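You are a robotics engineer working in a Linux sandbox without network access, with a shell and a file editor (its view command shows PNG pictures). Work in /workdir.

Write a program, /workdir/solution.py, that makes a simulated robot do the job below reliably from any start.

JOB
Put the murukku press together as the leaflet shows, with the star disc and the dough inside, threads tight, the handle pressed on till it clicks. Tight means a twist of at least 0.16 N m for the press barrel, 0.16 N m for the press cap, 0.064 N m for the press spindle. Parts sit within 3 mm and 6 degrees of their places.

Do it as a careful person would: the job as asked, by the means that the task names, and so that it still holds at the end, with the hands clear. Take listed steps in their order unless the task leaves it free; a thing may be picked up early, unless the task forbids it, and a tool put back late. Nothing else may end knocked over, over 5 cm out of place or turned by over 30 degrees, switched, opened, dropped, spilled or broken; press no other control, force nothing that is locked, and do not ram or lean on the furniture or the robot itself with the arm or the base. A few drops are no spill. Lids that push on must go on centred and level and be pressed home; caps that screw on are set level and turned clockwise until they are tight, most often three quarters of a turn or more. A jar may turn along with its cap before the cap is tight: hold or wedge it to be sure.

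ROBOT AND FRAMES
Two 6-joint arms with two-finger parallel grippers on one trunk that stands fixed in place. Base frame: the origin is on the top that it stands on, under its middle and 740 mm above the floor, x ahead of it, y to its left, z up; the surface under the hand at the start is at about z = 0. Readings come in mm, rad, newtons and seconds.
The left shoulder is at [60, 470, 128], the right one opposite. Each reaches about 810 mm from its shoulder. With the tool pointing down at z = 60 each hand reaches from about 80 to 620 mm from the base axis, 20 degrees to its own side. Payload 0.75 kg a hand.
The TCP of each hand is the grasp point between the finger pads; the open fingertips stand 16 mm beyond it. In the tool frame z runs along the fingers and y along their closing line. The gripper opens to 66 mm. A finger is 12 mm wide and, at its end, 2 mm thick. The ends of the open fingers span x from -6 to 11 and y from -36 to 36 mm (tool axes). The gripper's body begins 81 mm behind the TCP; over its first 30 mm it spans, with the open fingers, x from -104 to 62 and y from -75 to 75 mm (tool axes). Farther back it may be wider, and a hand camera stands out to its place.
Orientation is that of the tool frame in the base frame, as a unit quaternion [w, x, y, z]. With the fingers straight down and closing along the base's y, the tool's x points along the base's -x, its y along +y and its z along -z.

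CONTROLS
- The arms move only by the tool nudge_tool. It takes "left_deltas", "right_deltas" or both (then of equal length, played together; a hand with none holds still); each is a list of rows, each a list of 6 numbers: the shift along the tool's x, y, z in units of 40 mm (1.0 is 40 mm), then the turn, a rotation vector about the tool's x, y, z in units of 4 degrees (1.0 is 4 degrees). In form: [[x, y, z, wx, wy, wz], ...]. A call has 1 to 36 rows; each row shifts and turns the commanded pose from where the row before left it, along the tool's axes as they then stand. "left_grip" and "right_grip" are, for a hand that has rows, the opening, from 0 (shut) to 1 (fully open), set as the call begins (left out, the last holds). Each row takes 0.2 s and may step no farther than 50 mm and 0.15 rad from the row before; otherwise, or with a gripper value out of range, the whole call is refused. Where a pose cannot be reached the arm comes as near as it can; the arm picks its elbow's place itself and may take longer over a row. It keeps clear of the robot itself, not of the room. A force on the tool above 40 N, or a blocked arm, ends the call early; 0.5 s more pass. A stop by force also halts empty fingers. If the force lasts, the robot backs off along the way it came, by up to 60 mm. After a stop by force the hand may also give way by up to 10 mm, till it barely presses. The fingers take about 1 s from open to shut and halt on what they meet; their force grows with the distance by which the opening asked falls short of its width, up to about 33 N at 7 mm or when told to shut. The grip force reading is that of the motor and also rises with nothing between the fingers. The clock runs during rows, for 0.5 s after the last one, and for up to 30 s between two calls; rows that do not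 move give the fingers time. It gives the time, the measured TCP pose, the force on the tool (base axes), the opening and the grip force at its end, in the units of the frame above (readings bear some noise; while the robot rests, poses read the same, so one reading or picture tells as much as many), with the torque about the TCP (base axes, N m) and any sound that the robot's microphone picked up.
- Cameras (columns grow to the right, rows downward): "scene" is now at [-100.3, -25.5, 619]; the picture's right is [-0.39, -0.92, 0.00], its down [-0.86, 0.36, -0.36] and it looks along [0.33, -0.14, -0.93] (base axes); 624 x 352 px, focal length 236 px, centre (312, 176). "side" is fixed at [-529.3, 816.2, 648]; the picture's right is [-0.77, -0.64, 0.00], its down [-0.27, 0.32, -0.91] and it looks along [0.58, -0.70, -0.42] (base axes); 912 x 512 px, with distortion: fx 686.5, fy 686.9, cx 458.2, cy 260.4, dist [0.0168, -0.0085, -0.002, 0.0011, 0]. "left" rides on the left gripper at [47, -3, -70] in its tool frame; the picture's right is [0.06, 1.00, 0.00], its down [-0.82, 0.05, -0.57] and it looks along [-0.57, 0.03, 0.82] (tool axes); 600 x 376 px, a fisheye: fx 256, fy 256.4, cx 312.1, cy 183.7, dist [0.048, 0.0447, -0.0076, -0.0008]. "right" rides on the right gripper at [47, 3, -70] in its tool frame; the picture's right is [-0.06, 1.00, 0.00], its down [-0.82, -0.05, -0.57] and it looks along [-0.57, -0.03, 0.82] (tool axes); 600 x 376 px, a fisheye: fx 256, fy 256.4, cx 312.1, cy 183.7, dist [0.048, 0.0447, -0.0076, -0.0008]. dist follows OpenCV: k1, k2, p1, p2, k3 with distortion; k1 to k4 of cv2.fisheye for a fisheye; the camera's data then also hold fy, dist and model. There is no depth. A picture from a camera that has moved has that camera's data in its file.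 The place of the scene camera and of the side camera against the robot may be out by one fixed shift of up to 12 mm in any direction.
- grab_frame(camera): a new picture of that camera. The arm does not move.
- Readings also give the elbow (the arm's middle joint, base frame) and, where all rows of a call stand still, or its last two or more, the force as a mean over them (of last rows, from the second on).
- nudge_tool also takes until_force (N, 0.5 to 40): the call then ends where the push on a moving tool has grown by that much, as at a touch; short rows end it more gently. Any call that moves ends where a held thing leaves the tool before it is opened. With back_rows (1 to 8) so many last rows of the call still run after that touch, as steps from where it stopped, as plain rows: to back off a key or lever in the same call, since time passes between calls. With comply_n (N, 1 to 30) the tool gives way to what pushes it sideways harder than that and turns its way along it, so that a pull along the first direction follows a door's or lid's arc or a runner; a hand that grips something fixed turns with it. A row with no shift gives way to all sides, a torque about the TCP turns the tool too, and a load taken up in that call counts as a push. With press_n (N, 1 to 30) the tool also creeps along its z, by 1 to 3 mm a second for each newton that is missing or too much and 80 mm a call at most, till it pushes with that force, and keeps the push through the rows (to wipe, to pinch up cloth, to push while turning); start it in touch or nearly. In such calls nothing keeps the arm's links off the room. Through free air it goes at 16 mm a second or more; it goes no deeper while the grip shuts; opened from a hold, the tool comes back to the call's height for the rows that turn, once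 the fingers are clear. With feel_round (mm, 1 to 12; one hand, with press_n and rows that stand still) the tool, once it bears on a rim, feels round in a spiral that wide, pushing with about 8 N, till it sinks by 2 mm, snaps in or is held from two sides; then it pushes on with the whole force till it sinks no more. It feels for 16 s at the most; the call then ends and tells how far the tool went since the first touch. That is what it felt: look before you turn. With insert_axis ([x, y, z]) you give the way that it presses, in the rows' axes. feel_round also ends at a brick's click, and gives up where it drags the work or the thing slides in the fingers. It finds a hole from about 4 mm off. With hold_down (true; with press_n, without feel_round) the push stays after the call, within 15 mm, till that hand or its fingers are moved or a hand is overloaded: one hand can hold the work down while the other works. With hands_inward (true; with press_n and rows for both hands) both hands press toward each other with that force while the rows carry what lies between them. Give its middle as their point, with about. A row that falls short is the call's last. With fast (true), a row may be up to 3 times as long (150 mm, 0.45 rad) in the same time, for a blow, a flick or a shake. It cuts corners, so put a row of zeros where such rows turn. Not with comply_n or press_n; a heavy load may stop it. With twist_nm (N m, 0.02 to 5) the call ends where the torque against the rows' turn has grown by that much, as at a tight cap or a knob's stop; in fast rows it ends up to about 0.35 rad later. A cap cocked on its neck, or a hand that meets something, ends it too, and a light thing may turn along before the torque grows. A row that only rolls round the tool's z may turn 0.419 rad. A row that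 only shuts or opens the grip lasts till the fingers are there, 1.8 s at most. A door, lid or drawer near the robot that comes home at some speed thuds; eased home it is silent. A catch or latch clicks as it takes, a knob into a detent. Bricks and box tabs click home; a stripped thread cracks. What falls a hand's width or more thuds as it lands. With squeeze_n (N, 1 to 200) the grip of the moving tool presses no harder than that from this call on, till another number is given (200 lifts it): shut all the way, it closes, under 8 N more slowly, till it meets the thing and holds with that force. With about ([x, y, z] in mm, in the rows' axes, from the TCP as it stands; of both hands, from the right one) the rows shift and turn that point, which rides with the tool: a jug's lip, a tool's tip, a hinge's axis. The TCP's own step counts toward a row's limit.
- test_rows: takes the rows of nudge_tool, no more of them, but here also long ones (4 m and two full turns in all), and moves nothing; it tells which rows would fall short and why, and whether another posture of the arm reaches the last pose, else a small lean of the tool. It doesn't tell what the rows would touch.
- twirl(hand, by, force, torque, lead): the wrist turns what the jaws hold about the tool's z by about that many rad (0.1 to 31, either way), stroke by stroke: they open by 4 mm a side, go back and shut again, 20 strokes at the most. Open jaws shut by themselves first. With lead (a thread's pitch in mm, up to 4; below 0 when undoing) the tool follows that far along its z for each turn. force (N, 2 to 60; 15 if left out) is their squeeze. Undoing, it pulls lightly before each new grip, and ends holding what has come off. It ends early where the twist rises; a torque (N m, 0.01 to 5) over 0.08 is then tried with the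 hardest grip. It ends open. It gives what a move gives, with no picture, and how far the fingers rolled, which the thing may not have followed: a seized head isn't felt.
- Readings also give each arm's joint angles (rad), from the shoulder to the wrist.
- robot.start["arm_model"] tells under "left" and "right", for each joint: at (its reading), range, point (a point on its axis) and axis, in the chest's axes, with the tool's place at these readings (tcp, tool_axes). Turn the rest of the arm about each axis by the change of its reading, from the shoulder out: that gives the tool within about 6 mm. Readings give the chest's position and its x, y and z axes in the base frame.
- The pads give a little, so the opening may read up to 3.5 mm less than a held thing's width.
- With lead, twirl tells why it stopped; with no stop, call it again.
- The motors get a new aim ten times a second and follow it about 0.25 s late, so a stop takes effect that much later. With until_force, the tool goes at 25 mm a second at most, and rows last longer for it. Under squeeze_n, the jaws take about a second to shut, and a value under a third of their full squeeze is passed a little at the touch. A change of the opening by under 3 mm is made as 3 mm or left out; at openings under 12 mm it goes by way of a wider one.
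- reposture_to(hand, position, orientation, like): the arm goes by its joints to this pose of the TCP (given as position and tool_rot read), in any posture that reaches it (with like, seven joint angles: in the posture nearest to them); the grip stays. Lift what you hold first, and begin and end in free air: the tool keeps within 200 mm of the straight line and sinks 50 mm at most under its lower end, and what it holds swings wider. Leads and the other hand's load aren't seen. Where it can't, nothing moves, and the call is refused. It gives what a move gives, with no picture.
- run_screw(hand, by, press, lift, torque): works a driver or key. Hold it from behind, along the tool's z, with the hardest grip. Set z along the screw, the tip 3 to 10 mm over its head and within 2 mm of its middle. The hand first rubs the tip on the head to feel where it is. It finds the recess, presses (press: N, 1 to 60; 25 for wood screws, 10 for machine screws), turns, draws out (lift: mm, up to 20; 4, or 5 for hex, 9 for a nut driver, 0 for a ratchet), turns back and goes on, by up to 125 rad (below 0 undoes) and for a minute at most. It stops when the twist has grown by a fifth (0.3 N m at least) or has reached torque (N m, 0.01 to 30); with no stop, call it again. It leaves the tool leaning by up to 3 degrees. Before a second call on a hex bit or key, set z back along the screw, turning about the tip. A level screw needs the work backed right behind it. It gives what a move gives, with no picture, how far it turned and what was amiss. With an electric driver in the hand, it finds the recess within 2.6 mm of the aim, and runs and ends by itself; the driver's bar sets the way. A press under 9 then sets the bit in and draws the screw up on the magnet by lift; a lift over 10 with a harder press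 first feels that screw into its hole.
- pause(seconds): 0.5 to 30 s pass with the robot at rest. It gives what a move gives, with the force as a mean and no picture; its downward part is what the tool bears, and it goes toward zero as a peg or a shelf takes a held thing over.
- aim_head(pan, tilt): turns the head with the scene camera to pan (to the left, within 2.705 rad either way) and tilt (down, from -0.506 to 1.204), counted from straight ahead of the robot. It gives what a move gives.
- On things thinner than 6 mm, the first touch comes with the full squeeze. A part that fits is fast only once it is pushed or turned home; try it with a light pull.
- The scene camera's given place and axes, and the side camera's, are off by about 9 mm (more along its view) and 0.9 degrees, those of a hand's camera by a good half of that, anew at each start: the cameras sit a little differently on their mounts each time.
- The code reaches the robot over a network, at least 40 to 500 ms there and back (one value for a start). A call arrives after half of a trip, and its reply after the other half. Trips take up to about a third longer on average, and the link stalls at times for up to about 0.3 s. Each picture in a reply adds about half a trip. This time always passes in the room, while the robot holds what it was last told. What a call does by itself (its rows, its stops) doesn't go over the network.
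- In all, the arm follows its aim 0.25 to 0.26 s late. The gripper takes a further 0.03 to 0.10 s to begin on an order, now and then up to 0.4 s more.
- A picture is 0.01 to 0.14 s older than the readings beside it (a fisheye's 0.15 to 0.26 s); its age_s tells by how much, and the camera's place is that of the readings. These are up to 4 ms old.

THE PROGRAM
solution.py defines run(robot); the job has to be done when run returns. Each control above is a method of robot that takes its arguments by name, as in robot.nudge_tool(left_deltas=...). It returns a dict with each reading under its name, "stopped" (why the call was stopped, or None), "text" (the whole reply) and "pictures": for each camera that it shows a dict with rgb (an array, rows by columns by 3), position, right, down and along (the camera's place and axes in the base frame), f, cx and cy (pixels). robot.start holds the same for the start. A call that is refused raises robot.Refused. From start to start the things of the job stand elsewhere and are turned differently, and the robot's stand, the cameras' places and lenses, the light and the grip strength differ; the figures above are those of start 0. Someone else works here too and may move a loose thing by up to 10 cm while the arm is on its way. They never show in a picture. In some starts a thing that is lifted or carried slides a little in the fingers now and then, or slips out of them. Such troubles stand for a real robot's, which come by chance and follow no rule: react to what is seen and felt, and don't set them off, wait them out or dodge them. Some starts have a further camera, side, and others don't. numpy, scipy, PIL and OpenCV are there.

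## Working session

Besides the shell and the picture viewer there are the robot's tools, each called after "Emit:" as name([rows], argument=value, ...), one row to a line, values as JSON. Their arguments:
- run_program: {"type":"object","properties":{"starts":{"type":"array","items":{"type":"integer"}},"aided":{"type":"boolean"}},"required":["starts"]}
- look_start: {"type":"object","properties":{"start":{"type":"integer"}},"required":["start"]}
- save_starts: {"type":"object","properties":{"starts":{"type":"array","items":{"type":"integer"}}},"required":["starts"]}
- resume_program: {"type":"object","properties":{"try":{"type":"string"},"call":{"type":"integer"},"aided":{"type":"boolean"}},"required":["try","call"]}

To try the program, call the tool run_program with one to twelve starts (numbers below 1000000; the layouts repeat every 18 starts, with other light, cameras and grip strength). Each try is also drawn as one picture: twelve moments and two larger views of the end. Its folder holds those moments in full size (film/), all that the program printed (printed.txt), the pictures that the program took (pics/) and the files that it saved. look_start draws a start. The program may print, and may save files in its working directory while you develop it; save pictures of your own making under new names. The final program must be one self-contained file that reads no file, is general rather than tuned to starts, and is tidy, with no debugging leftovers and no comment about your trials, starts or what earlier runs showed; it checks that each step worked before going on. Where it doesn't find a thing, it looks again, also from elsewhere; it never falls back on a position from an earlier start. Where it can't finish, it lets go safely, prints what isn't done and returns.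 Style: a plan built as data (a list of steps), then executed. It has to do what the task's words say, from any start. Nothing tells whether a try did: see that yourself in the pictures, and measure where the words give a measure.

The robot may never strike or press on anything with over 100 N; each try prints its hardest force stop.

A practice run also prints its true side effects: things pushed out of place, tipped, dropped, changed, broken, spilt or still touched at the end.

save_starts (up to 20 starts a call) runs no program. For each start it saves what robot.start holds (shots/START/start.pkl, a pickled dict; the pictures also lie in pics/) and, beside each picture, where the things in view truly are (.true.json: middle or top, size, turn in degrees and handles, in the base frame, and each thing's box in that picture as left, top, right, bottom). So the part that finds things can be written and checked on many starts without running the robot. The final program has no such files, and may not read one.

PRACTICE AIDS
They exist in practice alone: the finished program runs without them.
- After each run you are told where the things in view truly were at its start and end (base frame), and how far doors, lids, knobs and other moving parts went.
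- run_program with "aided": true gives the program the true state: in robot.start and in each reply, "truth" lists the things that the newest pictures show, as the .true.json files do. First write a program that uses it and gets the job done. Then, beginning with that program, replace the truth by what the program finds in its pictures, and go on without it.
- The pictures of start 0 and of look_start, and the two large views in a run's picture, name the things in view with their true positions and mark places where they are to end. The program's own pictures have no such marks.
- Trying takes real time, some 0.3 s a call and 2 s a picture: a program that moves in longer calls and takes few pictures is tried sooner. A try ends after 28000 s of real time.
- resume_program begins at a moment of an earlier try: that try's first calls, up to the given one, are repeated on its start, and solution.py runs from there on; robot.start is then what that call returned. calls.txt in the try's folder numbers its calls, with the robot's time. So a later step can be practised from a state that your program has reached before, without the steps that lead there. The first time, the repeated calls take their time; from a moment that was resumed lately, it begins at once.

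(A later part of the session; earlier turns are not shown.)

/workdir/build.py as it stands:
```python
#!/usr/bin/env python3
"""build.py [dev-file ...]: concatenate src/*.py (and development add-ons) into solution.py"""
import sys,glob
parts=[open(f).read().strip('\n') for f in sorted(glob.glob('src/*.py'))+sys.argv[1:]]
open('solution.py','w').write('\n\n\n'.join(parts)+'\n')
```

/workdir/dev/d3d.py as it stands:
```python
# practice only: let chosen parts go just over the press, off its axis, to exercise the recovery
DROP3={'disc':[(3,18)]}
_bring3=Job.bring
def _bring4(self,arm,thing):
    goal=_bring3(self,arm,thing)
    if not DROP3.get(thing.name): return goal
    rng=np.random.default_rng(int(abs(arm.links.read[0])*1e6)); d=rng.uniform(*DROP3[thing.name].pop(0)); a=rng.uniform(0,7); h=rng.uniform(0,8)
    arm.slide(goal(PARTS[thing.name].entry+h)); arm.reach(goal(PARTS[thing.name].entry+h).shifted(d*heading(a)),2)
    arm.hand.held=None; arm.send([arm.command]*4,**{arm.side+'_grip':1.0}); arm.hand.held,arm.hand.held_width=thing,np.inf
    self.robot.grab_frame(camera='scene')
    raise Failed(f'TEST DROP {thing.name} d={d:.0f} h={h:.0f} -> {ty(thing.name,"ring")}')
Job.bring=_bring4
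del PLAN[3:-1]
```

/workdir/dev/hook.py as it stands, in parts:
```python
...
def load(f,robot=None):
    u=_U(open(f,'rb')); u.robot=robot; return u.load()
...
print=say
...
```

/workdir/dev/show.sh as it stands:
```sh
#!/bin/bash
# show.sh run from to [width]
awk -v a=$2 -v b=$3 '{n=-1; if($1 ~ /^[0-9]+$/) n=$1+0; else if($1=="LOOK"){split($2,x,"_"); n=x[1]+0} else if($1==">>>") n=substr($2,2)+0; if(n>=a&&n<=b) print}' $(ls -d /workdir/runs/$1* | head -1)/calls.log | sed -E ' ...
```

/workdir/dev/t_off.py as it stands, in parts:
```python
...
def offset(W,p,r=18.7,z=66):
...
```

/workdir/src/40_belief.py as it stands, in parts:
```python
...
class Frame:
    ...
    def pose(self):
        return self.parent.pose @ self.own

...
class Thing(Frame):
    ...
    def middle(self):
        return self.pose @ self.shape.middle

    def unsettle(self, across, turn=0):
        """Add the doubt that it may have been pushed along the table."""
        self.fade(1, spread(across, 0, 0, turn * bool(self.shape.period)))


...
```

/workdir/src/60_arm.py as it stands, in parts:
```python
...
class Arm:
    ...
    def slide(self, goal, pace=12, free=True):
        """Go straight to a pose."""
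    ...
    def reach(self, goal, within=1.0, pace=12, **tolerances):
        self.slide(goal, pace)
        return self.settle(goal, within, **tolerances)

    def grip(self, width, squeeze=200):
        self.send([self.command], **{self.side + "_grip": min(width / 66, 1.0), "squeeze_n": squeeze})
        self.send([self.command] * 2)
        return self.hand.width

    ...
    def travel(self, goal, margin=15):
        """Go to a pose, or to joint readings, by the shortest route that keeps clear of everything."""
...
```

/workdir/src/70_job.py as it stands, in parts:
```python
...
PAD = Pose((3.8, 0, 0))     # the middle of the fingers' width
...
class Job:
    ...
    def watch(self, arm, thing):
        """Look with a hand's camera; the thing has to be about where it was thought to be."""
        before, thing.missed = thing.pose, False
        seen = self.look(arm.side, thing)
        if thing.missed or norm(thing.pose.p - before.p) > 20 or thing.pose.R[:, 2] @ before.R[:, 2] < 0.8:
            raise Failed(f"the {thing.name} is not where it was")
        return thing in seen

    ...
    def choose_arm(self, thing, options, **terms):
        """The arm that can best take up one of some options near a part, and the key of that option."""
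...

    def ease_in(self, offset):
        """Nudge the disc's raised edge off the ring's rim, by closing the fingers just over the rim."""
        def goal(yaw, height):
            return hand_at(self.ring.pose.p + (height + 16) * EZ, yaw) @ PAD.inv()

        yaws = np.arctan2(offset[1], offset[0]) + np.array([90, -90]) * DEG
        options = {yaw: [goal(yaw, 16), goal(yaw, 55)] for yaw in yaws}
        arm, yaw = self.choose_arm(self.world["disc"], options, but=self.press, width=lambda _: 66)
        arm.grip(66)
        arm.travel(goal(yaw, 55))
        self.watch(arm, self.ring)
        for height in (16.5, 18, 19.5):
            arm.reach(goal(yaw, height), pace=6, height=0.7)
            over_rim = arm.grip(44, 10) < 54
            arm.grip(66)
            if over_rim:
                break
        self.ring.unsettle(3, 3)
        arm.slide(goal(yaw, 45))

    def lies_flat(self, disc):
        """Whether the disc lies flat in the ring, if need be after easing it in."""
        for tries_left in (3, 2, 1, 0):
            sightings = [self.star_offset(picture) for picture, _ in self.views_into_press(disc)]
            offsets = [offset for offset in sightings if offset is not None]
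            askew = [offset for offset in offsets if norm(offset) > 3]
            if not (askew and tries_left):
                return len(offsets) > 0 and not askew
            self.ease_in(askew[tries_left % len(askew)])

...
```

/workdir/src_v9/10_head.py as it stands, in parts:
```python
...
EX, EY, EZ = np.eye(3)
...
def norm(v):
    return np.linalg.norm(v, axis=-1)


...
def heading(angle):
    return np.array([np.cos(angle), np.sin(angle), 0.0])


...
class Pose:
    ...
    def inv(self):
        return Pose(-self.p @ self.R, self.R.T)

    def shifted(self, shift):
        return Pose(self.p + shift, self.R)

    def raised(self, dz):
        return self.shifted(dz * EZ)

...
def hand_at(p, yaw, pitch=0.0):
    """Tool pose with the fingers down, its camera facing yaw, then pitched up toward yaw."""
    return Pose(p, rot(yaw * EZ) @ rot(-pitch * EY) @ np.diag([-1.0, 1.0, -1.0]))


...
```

Emit:
run_program(starts=[66,71,62], aided=true)

```text
start 66: the program ran to its end; ended at 1023 s after 601 calls; force stops 0; side effects: none; picture: runs/061_start66/film.png
truly, at the start (base frame, mm): press foot ring middle [128.0, -20.0, 12.0], turned -54.0 degrees; star disc middle [7.0, 208.0, 28.0], turned -94.0 degrees; roll of dough middle [167.0, 305.0, 40.0], turned -91.0 degrees; press piston middle [-74.0, -104.0, 16.0], turned -104.0 degrees; press barrel middle [206.0, 176.0, 53.0], turned -78.0 degrees; press cap middle [-3.0, -304.0, 13.0], turned -120.0 degrees; press spindle middle [199.0, -159.0, 63.0], turned -119.0 degrees; press handle middle [143.0, -259.0, 28.0], turned -119.0 degrees; murukku press leaflet middle [416.0, -52.0, 133.0], turned -102.0 degrees; spindle holder middle [162.0, -224.0, 19.0], turned -119.0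 degrees; steel saucer middle [167.0, 305.0, 6.0], turned -91.0 degrees; ribbon disc middle [2.0, 125.0, 28.0], turned -94.0 degrees; disc holder middle [7.0, 208.0, 13.0], turned -94.0 degrees; fine-hole disc middle [12.0, 291.0, 28.0], turned -94.0 degrees
truly, at the end (base frame, mm): press foot ring middle [92.0, -66.0, 12.0], turned -57.0 degrees; star disc middle [94.0, -62.0, 12.0], turned -87.0 degrees; roll of dough middle [167.0, 305.0, 40.0], turned -91.0 degrees; press piston middle [-72.0, -104.0, 16.0], turned -105.0 degrees; press barrel middle [206.0, 176.0, 53.0], turned -78.0 degrees; press cap middle [19.0, -237.0, 13.0], turned -152.0 degrees; press spindle middle [199.0, -159.0, 63.0], turned -119.0 degrees; press handle middle [143.0, -259.0, 28.0], turned -119.0 degrees; spindle holder middle [162.0, -224.0, 19.0], turned -119.0 degrees; steel saucer middle [167.0, 305.0, 6.0], turned -91.0 degrees; fine-hole disc middle [12.0, 291.0, 28.0], turned -94.0 degrees; disc holder middle [7.0, 208.0, 13.0], turned -94.0 degrees; ribbon disc middle [2.0, 125.0, 28.0], turned -94.0 degrees; murukku press leaflet middle [416.0, -52.0, 133.0], turned -102.0 degrees
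@42 lay the star disc into the ring: TEST DROP disc d=13 h=1 -> disc@42 [132, -15] yaw-73 z-2 t23 ring@42 [128, -20] yaw-54 z0 t0
@129 lay the star disc into the ring: the fingers missed the disc
@221 lay the star disc into the ring: the fingers missed the disc
@245 lay the star disc into the ring: the fingers missed the disc
@278 lay the star disc into the ring: the fingers missed the disc
@361 lay the star disc into the ring: the fingers missed the disc
@404 lay the star disc into the ring: the fingers missed the disc
@431 lay the star disc into the ring: the fingers missed the disc
@455 lay the star disc into the ring: the fingers missed the disc
@483 lay the star disc into the ring: the fingers missed the disc
@566 lay the star disc into the ring: the right hand met something
@597 lay the star disc into the ring: the fingers missed the disc
@601 Not done: lay the star disc into the ring; take the hands away

start 71: the program ran to its end; ended at 982 s after 543 calls; force stops 0; side effects: none; picture: runs/061_start71/film.png
truly, at the start (base frame, mm): press foot ring middle [160.0, 57.0, 12.0], turned -97.0 degrees; star disc middle [6.0, 237.0, 28.0], turned -88.0 degrees; roll of dough middle [217.0, 403.0, 40.0], turned -70.0 degrees; press piston middle [127.0, -53.0, 16.0], turned -84.0 degrees; press barrel middle [161.0, 212.0, 53.0], turned -73.0 degrees; press cap middle [43.0, -238.0, 13.0], turned -64.0 degrees; press spindle middle [238.0, -164.0, 63.0], turned -109.0 degrees; press handle middle [200.0, -273.0, 28.0], turned -109.0 degrees; murukku press leaflet middle [456.0, 141.0, 133.0], turned -103.0 degrees; spindle holder middle [213.0, -235.0, 19.0], turned -109.0 degrees; steel saucer middle [217.0, 403.0, 6.0], turned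 -70.0 degrees; ribbon disc middle [8.0, 154.0, 28.0], turned -88.0 degrees; disc holder middle [6.0, 237.0, 13.0], turned -88.0 degrees
truly, at the end (base frame, mm): press foot ring middle [112.0, -23.0, 12.0], turned -124.0 degrees; star disc middle [118.0, -24.0, 13.0], turned -66.0 degrees; roll of dough middle [217.0, 403.0, 40.0], turned -70.0 degrees; press piston middle [66.0, -46.0, 16.0], turned -95.0 degrees; press barrel middle [161.0, 212.0, 53.0], turned -73.0 degrees; press cap middle [43.0, -238.0, 13.0], turned -64.0 degrees; press spindle middle [238.0, -164.0, 63.0], turned -109.0 degrees; press handle middle [200.0, -273.0, 28.0], turned -109.0 degrees; spindle holder middle [213.0, -235.0, 19.0], turned -109.0 degrees; steel saucer middle [217.0, 403.0, 6.0], turned -70.0 degrees; fine-hole disc middle [3.0, 320.0, 28.0], turned -88.0 degrees; disc holder middle [6.0, 237.0, 13.0], turned -88.0 degrees; ribbon disc middle [8.0, 154.0, 28.0], turned -88.0 degrees; murukku press leaflet middle [456.0, 141.0, 133.0], turned -103.0 degrees
@79 lay the star disc into the ring: TEST DROP disc d=10 h=6 -> disc@79 [206, -15] yaw-60 z-2 t23 ring@79 [200, -15] yaw-97 z0 t0
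@110 lay the star disc into the ring: the fingers missed the disc
@200 lay the star disc into the ring: the fingers missed the disc
@285 lay the star disc into the ring: the fingers missed the disc
@374 lay the star disc into the ring: the fingers missed the disc
@453 lay the star disc into the ring: the fingers missed the disc
@481 lay the star disc into the ring: neither hand can get at the disc
@487 lay the star disc into the ring: neither hand can get at the disc
@493 lay the star disc into the ring: neither hand can get at the disc
@530 lay the star disc into the ring: neither hand can get at the disc
@536 lay the star disc into the ring: neither hand can get at the disc
@542 lay the star disc into the ring: neither hand can get at the disc
@543 Not done: lay the star disc into the ring; take the hands away

start 62: the program ran to its end; ended at 1662 s after 957 calls; force stops 0; side effects: none; picture: runs/061_start62/film.png
truly, at the start (base frame, mm): press foot ring middle [114.0, -23.0, 12.0], turned -101.0 degrees; star disc middle [22.0, 217.0, 28.0], turned -116.0 degrees; roll of dough middle [224.0, 286.0, 40.0], turned -75.0 degrees; press piston middle [-17.0, -161.0, 16.0], turned -96.0 degrees; press barrel middle [229.0, 112.0, 53.0], turned -91.0 degrees; press cap middle [-8.0, -288.0, 13.0], turned -62.0 degrees; press spindle middle [259.0, -150.0, 63.0], turned -95.0 degrees; press handle middle [248.0, -265.0, 28.0], turned -95.0 degrees; murukku press leaflet middle [465.0, -5.0, 133.0], turned -102.0 degrees; steel saucer middle [224.0, 286.0, 6.0], turned -75.0 degrees; spindle holder middle [252.0, -225.0, 19.0], turned -95.0 degrees; fine-hole disc middle [59.0, 292.0, 28.0], turned -116.0 degrees; disc holder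 middle [22.0, 217.0, 13.0], turned -116.0 degrees; ribbon disc middle [-15.0, 143.0, 28.0], turned -116.0 degrees
truly, at the end (base frame, mm): press foot ring middle [117.0, 97.0, 12.0], turned -101.0 degrees; star disc middle [116.0, 93.0, 12.0], turned -70.0 degrees; roll of dough middle [224.0, 286.0, 40.0], turned -75.0 degrees; press piston middle [-17.0, -161.0, 16.0], turned -96.0 degrees; press barrel middle [229.0, 112.0, 53.0], turned -91.0 degrees; press cap middle [-8.0, -288.0, 13.0], turned -62.0 degrees; press spindle middle [259.0, -150.0, 63.0], turned -95.0 degrees; press handle middle [248.0, -265.0, 28.0], turned -95.0 degrees; fine-hole disc middle [59.0, 292.0, 28.0], turned -116.0 degrees; steel saucer middle [224.0, 286.0, 6.0], turned -75.0 degrees; spindle holder middle [252.0, -225.0, 19.0], turned -95.0 degrees; disc holder middle [22.0, 217.0, 13.0], turned -116.0 degrees; ribbon disc middle [-15.0, 143.0, 28.0], turned -116.0 degrees; murukku press leaflet middle [465.0, -5.0, 133.0], turned -102.0 degrees
@43 lay the star disc into the ring: TEST DROP disc d=7 h=2 -> disc@43 [114, -29] yaw-55 z-2 t23 ring@43 [114, -23] yaw-101 z0 t0
@130 lay the star disc into the ring: the fingers missed the disc
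@219 lay the star disc into the ring: the fingers missed the disc
@308 lay the star disc into the ring: the fingers missed the disc
@390 lay the star disc into the ring: the fingers missed the disc
@472 lay the star disc into the ring: the fingers missed the disc
@554 lay the star disc into the ring: the fingers missed the disc
@633 lay the star disc into the ring: the fingers missed the disc
@715 lay the star disc into the ring: the fingers missed the disc
@792 lay the star disc into the ring: the fingers missed the disc
@870 lay the star disc into the ring: the fingers missed the disc
@953 lay the star disc into the ring: the fingers missed the disc
@957 Not done: lay the star disc into the ring; take the hands away
```

```bash
cd /workdir && dev/show.sh 061_start62 52 112 150 | grep -v "^  L" | grep "star\|grip" ; python3 - <<'EOF'
import pickle,glob,numpy as np
c=pickle.load(open('/workdir/runs/061_start62/calls.pkl','rb'))
print(type(c),len(c)); 
x=c[110]; print(type(x), [type(v) for v in x] if isinstance(x,(list,tuple)) else x.keys())
EOF
```

```text
>>> @54 star [ 1.4 -7.4] disc@54 [114, -29] yaw-55 z-2 t23 ring@54 [114, -23] yaw-101 z0 t0
>>> @56 star [ 2.1 -5.6] disc@56 [114, -29] yaw-55 z-2 t23 ring@56 [114, -23] yaw-101 z0 t0
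57 {left: 1, left_grip: 1.0, sq: 200} t=93.3 p=[111.7,-21.3,72.7] f=[-0.3,1.2,-1.0] w=65.9 g=0.0 
67 {left: 1, left_grip: 0.67, sq: 10} t=110.1 p=[116.3,-20.2,36.2] f=[0.3,1.2,-0.7] w=45.4 g=0.6 
69 {left: 1, left_grip: 1.0, sq: 200} t=112.1 p=[116.5,-20.7,36.2] f=[-0.4,0.4,-0.7] w=65.9 g=0.0 
>>> @73 star [ 2.3 -4.9] disc@73 [111, -24] yaw-53 z-1 t21 ring@73 [111, -18] yaw-101 z0 t0
>>> @75 star [ 1.8 -7.5] disc@75 [111, -24] yaw-53 z-1 t21 ring@75 [111, -18] yaw-101 z0 t0
76 {left: 1, left_grip: 1.0, sq: 200} t=123.2 p=[109.9,-17.0,72.2] f=[-0.4,-1.4,-0.4] w=65.9 g=0.1 
83 {left: 1, left_grip: 0.67, sq: 10} t=140.8 p=[107.7,-18.3,37.4] f=[-0.6,0.8,-0.5] w=45.7 g=0.1 
85 {left: 1, left_grip: 1.0, sq: 200} t=143.0 p=[107.7,-18.3,37.4] f=[0.4,1.7,0.0] w=65.9 g=0.0 
>>> @89 star [-1.6 -6.3] disc@89 [109, -19] yaw-52 z-1 t21 ring@89 [109, -14] yaw-101 z0 t0
>>> @91 star [-1.2 -3.9] disc@91 [109, -19] yaw-52 z-1 t21 ring@91 [109, -14] yaw-101 z0 t0
92 {left: 1, left_grip: 1.0, sq: 200} t=153.9 p=[105.8,-12.8,71.3] f=[0.6,-1.2,-0.4] w=65.9 g=0.0 
99 {left: 1, left_grip: 0.67, sq: 10} t=175.5 p=[111.5,-14.7,38.5] f=[0.0,1.7,0.8] w=45.0 g=0.2 
101 {left: 1, left_grip: 1.0, sq: 200} t=177.7 p=[111.6,-14.3,38.7] f=[0.0,1.2,1.8] w=65.9 g=0.1 
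>>> @105 star [ 2.3 -6. ] disc@105 [111, -17] yaw-53 z-1 t21 ring@105 [111, -11] yaw-101 z0 t0
>>> @107 star [-0.4 -6.8] disc@107 [111, -17] yaw-53 z-1 t21 ring@107 [111, -11] yaw-101 z0 t0
109 {left: 1, left_grip: 1.0, sq: 200} t=192.9 p=[111.5,-8.9,76.4] f=[-0.9,-0.6,-0.1] w=65.9 g=0.0 
<class 'list'> 957
<class 'tuple'> [<class 'int'>, <class 'str'>, <class 'dict'>, <class 'dict'>]
```

```bash
cd /workdir && cat > /tmp/e.py <<'EOF'
s=open('src/70_job.py').read()
a=s.index('    def ease_in('); b=s.index('    def lies_flat(')
s=s[:a]+'''    def ease_in(self, offset):
        """Bear on the disc's raised edge, which levers its low edge out of the ring's hole, and draw it inward."""
        def goal(facing, radius, height):
            way = np.arctan2(offset[1], offset[0])
            return hand_at(self.ring.pose.p + radius * heading(way) + (height + 16) * EZ, way + facing) @ PAD.inv()

        options = {facing: [goal(facing, 24, 8), goal(facing, 24, 55)] for facing in (np.pi / 2, -np.pi / 2)}
        arm, facing = self.choose_arm(self.world["disc"], options, but=self.press, width=lambda _: 0)
        arm.travel(goal(facing, 24, 55))
        self.watch(arm, self.ring)
        arm.grip(0, 10)
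        arm.reach(goal(facing, 24, 28), pace=6)
        self.ring.unsettle(3, 3)
        for radius, height in ((24, 12), (13 - norm(offset), 4), (13 - norm(offset), 40)):
            arm.slide(goal(facing, radius, height), 3, free=False)
        arm.grip(66)

'''+s[b:]
open('src/70_job.py','w').write(s)
EOF
python3 /tmp/e.py; echo 'ATTEMPTS=3' > dev/a3.py; ./build.py dev/hook.py dev/d3d.py dev/a3.py
```

```text
(no output)
```

Emit:
run_program(starts=[66,71,62,65], aided=true)

```text
start 66: the program ran to its end; ended at 111 s after 63 calls; force stops 0; side effects: none; picture: runs/062_start66/film.png
truly, at the start (base frame, mm): press foot ring middle [128.0, -20.0, 12.0], turned -54.0 degrees; star disc middle [7.0, 208.0, 28.0], turned -94.0 degrees; roll of dough middle [167.0, 305.0, 40.0], turned -91.0 degrees; press piston middle [-74.0, -104.0, 16.0], turned -104.0 degrees; press barrel middle [206.0, 176.0, 53.0], turned -78.0 degrees; press cap middle [-3.0, -304.0, 13.0], turned -120.0 degrees; press spindle middle [199.0, -159.0, 63.0], turned -119.0 degrees; press handle middle [143.0, -259.0, 28.0], turned -119.0 degrees; murukku press leaflet middle [416.0, -52.0, 133.0], turned -102.0 degrees; spindle holder middle [162.0, -224.0, 19.0], turned -119.0 degrees; steel saucer middle [167.0, 305.0, 6.0], turned -91.0 degrees; ribbon disc middle [2.0, 125.0, 28.0], turned -94.0 degrees; disc holder middle [7.0, 208.0, 13.0], turned -94.0 degrees; fine-hole disc middle [12.0, 291.0, 28.0], turned -94.0 degrees
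truly, at the end (base frame, mm): press foot ring middle [128.0, -19.0, 12.0], turned -54.0 degrees; star disc middle [127.0, -20.0, 6.0], turned -76.0 degrees; roll of dough middle [167.0, 305.0, 40.0], turned -91.0 degrees; press piston middle [-74.0, -104.0, 16.0], turned -104.0 degrees; press barrel middle [206.0, 176.0, 53.0], turned -78.0 degrees; press cap middle [-3.0, -304.0, 13.0], turned -120.0 degrees; press spindle middle [199.0, -159.0, 63.0], turned -119.0 degrees; press handle middle [143.0, -259.0, 28.0], turned -119.0 degrees; spindle holder middle [162.0, -224.0, 19.0], turned -119.0 degrees; steel saucer middle [167.0, 305.0, 6.0], turned -91.0 degrees; fine-hole disc middle [12.0, 291.0, 28.0], turned -94.0 degrees; disc holder middle [7.0, 208.0, 13.0], turned -94.0 degrees; ribbon disc middle [2.0, 125.0, 28.0], turned -94.0 degrees; murukku press leaflet middle [416.0, -52.0, 133.0], turned -102.0 degrees
@45 lay the star disc into the ring: TEST DROP disc d=6 h=4 -> disc@45 [127, -20] yaw-76 z4 t0 ring@45 [128, -19] yaw-54 z0 t0
@63 The press is assembled.

start 71: the program ran to its end; ended at 243 s after 134 calls; force stops 0; side effects: none; picture: runs/062_start71/film.png
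truly, at the start (base frame, mm): press foot ring middle [160.0, 57.0, 12.0], turned -97.0 degrees; star disc middle [6.0, 237.0, 28.0], turned -88.0 degrees; roll of dough middle [217.0, 403.0, 40.0], turned -70.0 degrees; press piston middle [127.0, -53.0, 16.0], turned -84.0 degrees; press barrel middle [161.0, 212.0, 53.0], turned -73.0 degrees; press cap middle [43.0, -238.0, 13.0], turned -64.0 degrees; press spindle middle [238.0, -164.0, 63.0], turned -109.0 degrees; press handle middle [200.0, -273.0, 28.0], turned -109.0 degrees; murukku press leaflet middle [456.0, 141.0, 133.0], turned -103.0 degrees; spindle holder middle [213.0, -235.0, 19.0], turned -109.0 degrees; steel saucer middle [217.0, 403.0, 6.0], turned -70.0 degrees; ribbon disc middle [8.0, 154.0, 28.0], turned -88.0 degrees; disc holder middle [6.0, 237.0, 13.0], turned -88.0 degrees
truly, at the end (base frame, mm): press foot ring middle [199.0, -13.0, 12.0], turned -97.0 degrees; star disc middle [199.0, -12.0, 6.0], turned -59.0 degrees; roll of dough middle [217.0, 403.0, 40.0], turned -70.0 degrees; press piston middle [102.0, -7.0, 16.0], turned -84.0 degrees; press barrel middle [161.0, 212.0, 53.0], turned -73.0 degrees; press cap middle [43.0, -238.0, 13.0], turned -64.0 degrees; press spindle middle [238.0, -164.0, 63.0], turned -109.0 degrees; press handle middle [200.0, -273.0, 28.0], turned -109.0 degrees; spindle holder middle [213.0, -235.0, 19.0], turned -109.0 degrees; fine-hole disc middle [3.0, 320.0, 28.0], turned -88.0 degrees; steel saucer middle [217.0, 403.0, 6.0], turned -70.0 degrees; disc holder middle [6.0, 237.0, 13.0], turned -88.0 degrees; ribbon disc middle [8.0, 154.0, 28.0], turned -88.0 degrees; murukku press leaflet middle [456.0, 141.0, 133.0], turned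 -103.0 degrees
@72 lay the star disc into the ring: TEST DROP disc d=6 h=8 -> disc@72 [193, -12] yaw-64 z-2 t23 ring@72 [199, -13] yaw-97 z0 t0
@102 lay the star disc into the ring: the fingers missed the disc
@134 The press is assembled.

start 62: the program ran to its end; ended at 414 s after 209 calls; force stops 0; side effects: none; picture: runs/062_start62/film.png
truly, at the start (base frame, mm): press foot ring middle [114.0, -23.0, 12.0], turned -101.0 degrees; star disc middle [22.0, 217.0, 28.0], turned -116.0 degrees; roll of dough middle [224.0, 286.0, 40.0], turned -75.0 degrees; press piston middle [-17.0, -161.0, 16.0], turned -96.0 degrees; press barrel middle [229.0, 112.0, 53.0], turned -91.0 degrees; press cap middle [-8.0, -288.0, 13.0], turned -62.0 degrees; press spindle middle [259.0, -150.0, 63.0], turned -95.0 degrees; press handle middle [248.0, -265.0, 28.0], turned -95.0 degrees; murukku press leaflet middle [465.0, -5.0, 133.0], turned -102.0 degrees; steel saucer middle [224.0, 286.0, 6.0], turned -75.0 degrees; spindle holder middle [252.0, -225.0, 19.0], turned -95.0 degrees; fine-hole disc middle [59.0, 292.0, 28.0], turned -116.0 degrees; disc holder middle [22.0, 217.0, 13.0], turned -116.0 degrees; ribbon disc middle [-15.0, 143.0, 28.0], turned -116.0 degrees
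truly, at the end (base frame, mm): press foot ring middle [114.0, -23.0, 12.0], turned -101.0 degrees; star disc middle [110.0, -18.0, 13.0], turned -52.0 degrees; roll of dough middle [224.0, 286.0, 40.0], turned -75.0 degrees; press piston middle [-17.0, -161.0, 16.0], turned -96.0 degrees; press barrel middle [229.0, 112.0, 53.0], turned -91.0 degrees; press cap middle [-8.0, -288.0, 13.0], turned -62.0 degrees; press spindle middle [259.0, -150.0, 63.0], turned -95.0 degrees; press handle middle [248.0, -265.0, 28.0], turned -95.0 degrees; fine-hole disc middle [59.0, 292.0, 28.0], turned -116.0 degrees; steel saucer middle [224.0, 286.0, 6.0], turned -75.0 degrees; spindle holder middle [252.0, -225.0, 19.0], turned -95.0 degrees; disc holder middle [22.0, 217.0, 13.0], turned -116.0 degrees; ribbon disc middle [-15.0, 143.0, 28.0], turned -116.0 degrees; murukku press leaflet middle [465.0, -5.0, 133.0], turned -102.0 degrees
@42 lay the star disc into the ring: TEST DROP disc d=10 h=8 -> disc@42 [110, -18] yaw-51 z1 t22 ring@42 [114, -23] yaw-101 z0 t0
@121 lay the star disc into the ring: the fingers missed the disc
@205 lay the star disc into the ring: the fingers missed the disc
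@209 Not done: lay the star disc into the ring; take the hands away

start 65: the program ran to its end; ended at 216 s after 112 calls; force stops 0; side effects: none; picture: runs/062_start65/film.png
truly, at the start (base frame, mm): press foot ring middle [158.0, -60.0, 12.0], turned -87.0 degrees; star disc middle [30.0, 230.0, 28.0], turned -91.0 degrees; roll of dough middle [280.0, 225.0, 40.0], turned -61.0 degrees; press piston middle [16.0, -155.0, 16.0], turned -115.0 degrees; press barrel middle [209.0, 74.0, 53.0], turned -66.0 degrees; press cap middle [-8.0, -297.0, 13.0], turned -78.0 degrees; press spindle middle [206.0, -201.0, 63.0], turned -103.0 degrees; press handle middle [179.0, -313.0, 28.0], turned -103.0 degrees; murukku press leaflet middle [427.0, -145.0, 133.0], turned -87.0 degrees; steel saucer middle [280.0, 225.0, 6.0], turned -61.0 degrees; spindle holder middle [189.0, -274.0, 19.0], turned -103.0 degrees; ribbon disc middle [29.0, 147.0, 28.0], turned -91.0 degrees; disc holder middle [30.0, 230.0, 13.0], turned -91.0 degrees; fine-hole disc middle [32.0, 313.0, 28.0], turned -91.0 degrees
truly, at the end (base frame, mm): press foot ring middle [155.0, -37.0, 12.0], turned 92.0 degrees; star disc middle [157.0, -37.0, 6.0], turned -59.0 degrees; roll of dough middle [280.0, 225.0, 40.0], turned -61.0 degrees; press piston middle [16.0, -155.0, 16.0], turned -115.0 degrees; press barrel middle [209.0, 74.0, 53.0], turned -66.0 degrees; press cap middle [-8.0, -297.0, 13.0], turned -78.0 degrees; press spindle middle [206.0, -201.0, 63.0], turned -103.0 degrees; press handle middle [179.0, -313.0, 28.0], turned -103.0 degrees; spindle holder middle [189.0, -274.0, 19.0], turned -103.0 degrees; fine-hole disc middle [32.0,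 313.0, 28.0], turned -91.0 degrees; disc holder middle [30.0, 230.0, 13.0], turned -91.0 degrees; steel saucer middle [280.0, 225.0, 6.0], turned -61.0 degrees; ribbon disc middle [29.0, 147.0, 28.0], turned -91.0 degrees; murukku press leaflet middle [427.0, -145.0, 133.0], turned -87.0 degrees
@80 lay the star disc into the ring: TEST DROP disc d=11 h=4 -> disc@80 [152, -37] yaw-60 z0 t18 ring@80 [156, -37] yaw92 z0 t0
@112 The press is assembled.
```

```bash
cd /workdir && awk '/^5[4-9] |^[6-9][0-9] |>>> @[5-9][0-9] star/' runs/062_start62/calls.log | grep -v "grip\|left: 2}" | sed 's/nudge //' | cut -c1-130; echo; awk '/^6[0-8] /' runs/059_start62/calls.log | grep -v "grip\|left: 2}" | sed 's/nudge //' | cut -c1-130
```

```text
>>> @52 star [-2.8  2.8] disc@52 [110, -18] yaw-51 z1 t22 ring@52 [114, -23] yaw-101 z0 t0
>>> @54 star [-2.4  5.5] disc@54 [110, -18] yaw-51 z1 t22 ring@54 [114, -23] yaw-101 z0 t0
55 {left: 7} t=92.5 p=[105.5,3.3,74.7] f=[0.7,0.5,-0.4] t=[-0.07,0.01,-0.03] w=65.9 g=0.1 
59 {left: 12} t=101.7 p=[106.1,0.7,50.8] f=[1.5,-1.7,-0.5] t=[0.03,-0.02,-0.03] w=0.0 g=0.1 
60 {left: 5} t=103.3 p=[107.0,2.2,50.3] f=[-1.0,-0.1,0.2] t=[0.03,0.02,-0.02] w=0.0 g=0.0 
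61 {left: 11} t=106.0 p=[108.8,-1.6,39.3] f=[2.1,-3.0,6.6] t=[0.01,0.02,0.01] w=0.0 g=0.0 
62 {left: 12} t=109.0 p=[114.2,-15.8,32.8] f=[0.1,4.4,8.7] t=[-0.02,-0.01,0.02] w=0.0 g=0.2 
63 {left: 16} t=112.8 p=[111.5,-13.2,60.3] f=[-0.8,-0.7,-0.5] t=[-0.05,0.0,-0.02] w=0.0 g=0.0 
66 {left: 5} t=117.0 p=[111.5,-21.5,73.0] f=[0.0,0.1,0.5] t=[0.03,-0.01,0.02] w=65.9 g=0.1 
>>> @67 star [-2.4  5.8] disc@67 [110, -18] yaw-52 z1 t22 ring@67 [114, -23] yaw-101 z0 t0
68 {left: 21} t=122.2 p=[113.3,-20.9,69.0] f=[0.5,-1.7,-0.9] t=[-0.04,0.03,0.05] w=65.9 g=0.0 
>>> @69 star [-2.5  3.4] disc@69 [110, -18] yaw-52 z1 t22 ring@69 [114, -23] yaw-101 z0 t0
70 {left: 21} t=127.4 p=[104.8,4.4,74.3] f=[-0.2,1.5,0.1] t=[-0.02,0.02,-0.02] w=65.9 g=0.0 
74 {left: 11} t=136.4 p=[107.1,1.8,49.7] f=[0.2,1.6,0.7] t=[-0.03,0.0,-0.02] w=0.4 g=0.0 
75 {left: 11} t=139.2 p=[108.4,-1.2,39.6] f=[1.8,-1.3,5.8] t=[-0.01,0.05,0.05] w=0.0 g=0.1 
76 {left: 12} t=142.2 p=[114.5,-14.9,33.1] f=[-0.2,4.8,6.8] t=[0.06,0.01,0.03] w=0.4 g=0.0 
77 {left: 16} t=145.9 p=[112.8,-13.4,58.5] f=[-0.2,0.9,-1.1] t=[-0.05,0.0,0.04] w=0.4 g=0.0 
80 {left: 5} t=150.2 p=[110.9,-20.4,74.4] f=[-0.8,3.0,-1.1] t=[-0.04,-0.01,0.0] w=65.9 g=0.1 
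>>> @81 star [-2.4  5.7] disc@81 [110, -18] yaw-52 z2 t22 ring@81 [114, -23] yaw-101 z0 t0
82 {left: 21} t=155.4 p=[112.8,-20.0,71.2] f=[-0.3,2.0,-0.4] t=[-0.04,-0.02,0.02] w=65.9 g=0.0 
>>> @83 star [-2.5  3.2] disc@83 [110, -18] yaw-52 z2 t22 ring@83 [114, -23] yaw-101 z0 t0
84 {left: 24} t=161.1 p=[101.0,-1.3,74.5] f=[-0.6,-1.1,-1.5] t=[0.03,0.05,0.0] w=65.9 g=0.3 
88 {left: 11} t=170.0 p=[100.3,0.0,51.1] f=[0.0,0.0,0.2] t=[-0.01,0.02,-0.01] w=0.7 g=0.1 
89 {left: 5} t=171.6 p=[100.9,-0.3,49.8] f=[-0.5,2.5,0.3] t=[-0.07,0.01,0.03] w=0.7 g=0.0 
90 {left: 11} t=174.4 p=[101.6,-3.4,40.1] f=[0.5,1.6,10.1] t=[0.08,0.03,-0.03] w=0.7 g=0.1 
91 {left: 12} t=177.4 p=[111.1,-16.8,33.7] f=[-1.6,4.4,9.0] t=[-0.03,0.04,0.04] w=0.7 g=0.9 
92 {left: 16} t=181.2 p=[111.7,-11.9,56.4] f=[0.5,-0.3,-1.3] t=[-0.06,0.04,-0.02] w=0.7 g=0.1 
95 {left: 5} t=185.5 p=[112.7,-21.5,71.6] f=[0.2,1.2,0.7] t=[-0.06,-0.05,-0.04] w=65.9 g=0.0 
>>> @96 star [-2.5  5.9] disc@96 [110, -18] yaw-52 z2 t22 ring@96 [114, -23] yaw-101 z0 t0
97 {left: 21} t=190.7 p=[112.9,-21.8,73.1] f=[0.0,0.6,0.6] t=[-0.02,-0.01,0.06] w=65.9 g=0.1 
>>> @98 star [-2.1  3.8] disc@98 [110, -18] yaw-52 z2 t22 ring@98 [114, -23] yaw-101 z0 t0

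61 {left: 13} t=106.7 p=[114.0,-39.7,45.8] f=[0.6,-0.4,0.1] t=[0.03,-0.05,-0.02] w=0.0 g=0.0 
62 {left: 5} t=108.3 p=[115.1,-39.9,45.8] f=[-0.5,2.9,-0.2] t=[0.01,0.01,0.02] w=0.0 g=0.1 
63 {left: 10} t=110.8 p=[115.4,-41.6,30.3] f=[0.4,-0.4,1.7] t=[0.04,-0.03,-0.03] w=0.0 g=0.1 
64 {left: 9} t=113.2 p=[115.9,-31.6,26.3] f=[0.5,-4.7,2.2] t=[0.01,0.03,0.09] w=0.0 g=0.2 
65 {left: 20} t=117.8 p=[116.3,-29.0,57.1] f=[-0.6,-1.3,-2.0] t=[-0.03,0.01,0.0] w=0.0 g=0.1 
68 {left: 5} t=122.0 p=[111.6,-21.7,68.5] f=[0.5,-3.7,-0.2] t=[0.04,0.01,-0.03] w=65.5 g=0.0 
```

```bash
cd /workdir && cp src/70_job.py /tmp/70_drag.py && cat > /tmp/e.py <<'EOF'
s=open('src/70_job.py').read()
a=s.index('    def ease_in('); b=s.index('    def lies_flat(')
s=s[:a]+'''    def ease_in(self, offset):
        """Pinch a disc that lies askew where it stands over the ring's rim, and let it go in the middle."""
        def goal(yaw, radius, height):
            return hand_at(self.ring.pose.p + radius * heading(way) + (height + 16) * EZ, yaw) @ PAD.inv()

        way = np.arctan2(offset[1], offset[0])
        options = {yaw: [goal(yaw, 22, 16), goal(yaw, 22, 55)] for yaw in (way, way + np.pi)}
        arm, yaw = self.choose_arm(self.world["disc"], options, but=self.press, width=lambda _: 66)
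        arm.grip(66)
        arm.travel(goal(yaw, 22, 55))
        self.watch(arm, self.ring)
        self.ring.unsettle(3, 3)
        for height in (16, 17.5, 19):
            arm.reach(goal(yaw, 22, height), pace=6, height=0.7)
            if arm.grip(0, 15) < 49:
                lifted = arm.hand.pose.raised(5)
                arm.slide(lifted, 3, free=False)
                arm.slide(lifted.shifted(-(norm(offset) + 2) * heading(way)), 3, free=False)
                break
            arm.grip(66)
        arm.grip(66)
        arm.slide(arm.hand.pose.raised(25))

'''+s[b:]
open('src/70_job.py','w').write(s)
EOF
python3 /tmp/e.py; ./build.py dev/hook.py dev/d3d.py dev/a3.py
```

```text
(no output)
```

Emit:
run_program(starts=[66,60,62,65], aided=true)

```text
start 66: the program ran to its end; ended at 145 s after 80 calls; force stops 0; side effects: none; picture: runs/063_start66/film.png
truly, at the start (base frame, mm): press foot ring middle [128.0, -20.0, 12.0], turned -54.0 degrees; star disc middle [7.0, 208.0, 28.0], turned -94.0 degrees; roll of dough middle [167.0, 305.0, 40.0], turned -91.0 degrees; press piston middle [-74.0, -104.0, 16.0], turned -104.0 degrees; press barrel middle [206.0, 176.0, 53.0], turned -78.0 degrees; press cap middle [-3.0, -304.0, 13.0], turned -120.0 degrees; press spindle middle [199.0, -159.0, 63.0], turned -119.0 degrees; press handle middle [143.0, -259.0, 28.0], turned -119.0 degrees; murukku press leaflet middle [416.0, -52.0, 133.0], turned -102.0 degrees; spindle holder middle [162.0, -224.0, 19.0], turned -119.0 degrees; steel saucer middle [167.0, 305.0, 6.0], turned -91.0 degrees; ribbon disc middle [2.0, 125.0, 28.0], turned -94.0 degrees; disc holder middle [7.0, 208.0, 13.0], turned -94.0 degrees; fine-hole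 disc middle [12.0, 291.0, 28.0], turned -94.0 degrees
truly, at the end (base frame, mm): press foot ring middle [120.0, -22.0, 12.0], turned -63.0 degrees; star disc middle [119.0, -23.0, 6.0], turned -83.0 degrees; roll of dough middle [167.0, 305.0, 40.0], turned -91.0 degrees; press piston middle [-74.0, -104.0, 16.0], turned -104.0 degrees; press barrel middle [206.0, 176.0, 53.0], turned -78.0 degrees; press cap middle [-3.0, -304.0, 13.0], turned -120.0 degrees; press spindle middle [199.0, -159.0, 63.0], turned -119.0 degrees; press handle middle [143.0, -259.0, 28.0], turned -119.0 degrees; steel saucer middle [167.0, 305.0, 6.0], turned -91.0 degrees; spindle holder middle [162.0, -224.0, 19.0], turned -119.0 degrees; fine-hole disc middle [12.0, 291.0, 28.0], turned -94.0 degrees; disc holder middle [7.0, 208.0, 13.0], turned -94.0 degrees; ribbon disc middle [2.0, 125.0, 28.0], turned -94.0 degrees; murukku press leaflet middle [416.0, -52.0, 133.0], turned -102.0 degrees
@44 lay the star disc into the ring: TEST DROP disc d=8 h=5 -> disc@44 [130, -15] yaw-76 z-1 t21 ring@44 [128, -20] yaw-54 z0 t0
@80 The press is assembled.

start 60: the program ran to its end; ended at 125 s after 63 calls; force stops 0; side effects: none; picture: runs/063_start60/film.png
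truly, at the start (base frame, mm): press foot ring middle [104.0, 12.0, 12.0], turned -81.0 degrees; star disc middle [20.0, 223.0, 28.0], turned -85.0 degrees; roll of dough middle [177.0, 268.0, 40.0], turned -89.0 degrees; press piston middle [67.0, -160.0, 16.0], turned -66.0 degrees; press barrel middle [131.0, 130.0, 53.0], turned -103.0 degrees; press cap middle [-29.0, -282.0, 13.0], turned -60.0 degrees; press spindle middle [203.0, -135.0, 63.0], turned -88.0 degrees; press handle middle [207.0, -250.0, 28.0], turned -88.0 degrees; murukku press leaflet middle [366.0, 98.0, 133.0], turned -91.0 degrees; spindle holder middle [205.0, -210.0, 19.0], turned -88.0 degrees; steel saucer middle [177.0, 268.0, 6.0], turned -89.0 degrees; ribbon disc middle [27.0, 141.0, 28.0], turned -85.0 degrees; disc holder middle [20.0, 223.0, 13.0], turned -85.0 degrees; fine-hole disc middle [14.0, 306.0, 28.0], turned -85.0 degrees
truly, at the end (base frame, mm): press foot ring middle [104.0, 12.0, 12.0], turned -81.0 degrees; star disc middle [102.0, 18.0, 13.0], turned 47.0 degrees; roll of dough middle [177.0, 268.0, 40.0], turned -89.0 degrees; press piston middle [67.0, -160.0, 16.0], turned -66.0 degrees; press barrel middle [131.0, 130.0, 53.0], turned -103.0 degrees; press cap middle [-29.0, -282.0, 13.0], turned -60.0 degrees; press spindle middle [203.0, -135.0, 63.0], turned -88.0 degrees; press handle middle [207.0, -250.0, 28.0], turned -88.0 degrees; steel saucer middle [177.0, 268.0, 6.0], turned -89.0 degrees; spindle holder middle [205.0, -210.0, 19.0], turned -88.0 degrees; fine-hole disc middle [14.0, 306.0, 28.0], turned -85.0 degrees; disc holder middle [20.0, 223.0, 13.0], turned -85.0 degrees; murukku press leaflet middle [366.0, 98.0, 133.0], turned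 -91.0 degrees; ribbon disc middle [27.0, 141.0, 28.0], turned -85.0 degrees
@43 lay the star disc into the ring: TEST DROP disc d=9 h=8 -> disc@43 [102, 18] yaw47 z-2 t24 ring@43 [104, 12] yaw-81 z0 t0
@56 lay the star disc into the ring: neither hand can get at the disc
@62 lay the star disc into the ring: neither hand can get at the disc
@63 Not done: lay the star disc into the ring; take the hands away

start 62: the program ran to its end; ended at 111 s after 63 calls; force stops 0; side effects: none; picture: runs/063_start62/film.png
truly, at the start (base frame, mm): press foot ring middle [114.0, -23.0, 12.0], turned -101.0 degrees; star disc middle [22.0, 217.0, 28.0], turned -116.0 degrees; roll of dough middle [224.0, 286.0, 40.0], turned -75.0 degrees; press piston middle [-17.0, -161.0, 16.0], turned -96.0 degrees; press barrel middle [229.0, 112.0, 53.0], turned -91.0 degrees; press cap middle [-8.0, -288.0, 13.0], turned -62.0 degrees; press spindle middle [259.0, -150.0, 63.0], turned -95.0 degrees; press handle middle [248.0, -265.0, 28.0], turned -95.0 degrees; murukku press leaflet middle [465.0, -5.0, 133.0], turned -102.0 degrees; steel saucer middle [224.0, 286.0, 6.0], turned -75.0 degrees; spindle holder middle [252.0, -225.0, 19.0], turned -95.0 degrees; fine-hole disc middle [59.0, 292.0, 28.0], turned -116.0 degrees; disc holder middle [22.0, 217.0, 13.0], turned -116.0 degrees; ribbon disc middle [-15.0, 143.0, 28.0], turned -116.0 degrees
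truly, at the end (base frame, mm): press foot ring middle [114.0, -23.0, 12.0], turned -101.0 degrees; star disc middle [114.0, -23.0, 6.0], turned -52.0 degrees; roll of dough middle [224.0, 286.0, 40.0], turned -75.0 degrees; press piston middle [-17.0, -161.0, 16.0], turned -96.0 degrees; press barrel middle [229.0, 112.0, 53.0], turned -91.0 degrees; press cap middle [-8.0, -288.0, 13.0], turned -62.0 degrees; press spindle middle [259.0, -150.0, 63.0], turned -95.0 degrees; press handle middle [248.0, -265.0, 28.0], turned -95.0 degrees; fine-hole disc middle [59.0, 292.0, 28.0], turned -116.0 degrees; steel saucer middle [224.0, 286.0, 6.0], turned -75.0 degrees; spindle holder middle [252.0, -225.0, 19.0], turned -95.0 degrees; disc holder middle [22.0, 217.0, 13.0], turned -116.0 degrees; ribbon disc middle [-15.0, 143.0, 28.0], turned -116.0 degrees; murukku press leaflet middle [465.0, -5.0, 133.0], turned -102.0 degrees
@46 lay the star disc into the ring: TEST DROP disc d=5 h=4 -> disc@46 [114, -23] yaw-52 z4 t0 ring@46 [114, -23] yaw-101 z0 t0
@63 The press is assembled.

start 65: the program ran to its end; ended at 264 s after 139 calls; force stops 0; side effects: none; picture: runs/063_start65/film.png
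truly, at the start (base frame, mm): press foot ring middle [158.0, -60.0, 12.0], turned -87.0 degrees; star disc middle [30.0, 230.0, 28.0], turned -91.0 degrees; roll of dough middle [280.0, 225.0, 40.0], turned -61.0 degrees; press piston middle [16.0, -155.0, 16.0], turned -115.0 degrees; press barrel middle [209.0, 74.0, 53.0], turned -66.0 degrees; press cap middle [-8.0, -297.0, 13.0], turned -78.0 degrees; press spindle middle [206.0, -201.0, 63.0], turned -103.0 degrees; press handle middle [179.0, -313.0, 28.0], turned -103.0 degrees; murukku press leaflet middle [427.0, -145.0, 133.0], turned -87.0 degrees; steel saucer middle [280.0, 225.0, 6.0], turned -61.0 degrees; spindle holder middle [189.0, -274.0, 19.0], turned -103.0 degrees; ribbon disc middle [29.0, 147.0, 28.0], turned -91.0 degrees; disc holder middle [30.0, 230.0, 13.0], turned -91.0 degrees; fine-hole disc middle [32.0, 313.0, 28.0], turned -91.0 degrees
truly, at the end (base frame, mm): press foot ring middle [164.0, -22.0, 12.0], turned 96.0 degrees; star disc middle [165.0, -23.0, 6.0], turned -84.0 degrees; roll of dough middle [280.0, 225.0, 40.0], turned -61.0 degrees; press piston middle [16.0, -155.0, 16.0], turned -115.0 degrees; press barrel middle [209.0, 74.0, 53.0], turned -66.0 degrees; press cap middle [-8.0, -297.0, 13.0], turned -78.0 degrees; press spindle middle [206.0, -201.0, 63.0], turned -103.0 degrees; press handle middle [179.0, -313.0, 28.0], turned -103.0 degrees; spindle holder middle [189.0, -274.0, 19.0], turned -103.0 degrees; fine-hole disc middle [32.0, 313.0, 28.0], turned -91.0 degrees; disc holder middle [30.0, 230.0, 13.0], turned -91.0 degrees; steel saucer middle [280.0, 225.0, 6.0], turned -61.0 degrees; ribbon disc middle [29.0, 147.0, 28.0], turned -91.0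 degrees; murukku press leaflet middle [427.0, -145.0, 133.0], turned -87.0 degrees
@82 lay the star disc into the ring: TEST DROP disc d=15 h=4 -> disc@82 [169, -44] yaw-60 z16 t0 ring@82 [156, -35] yaw93 z0 t0
@139 The press is assembled.
```

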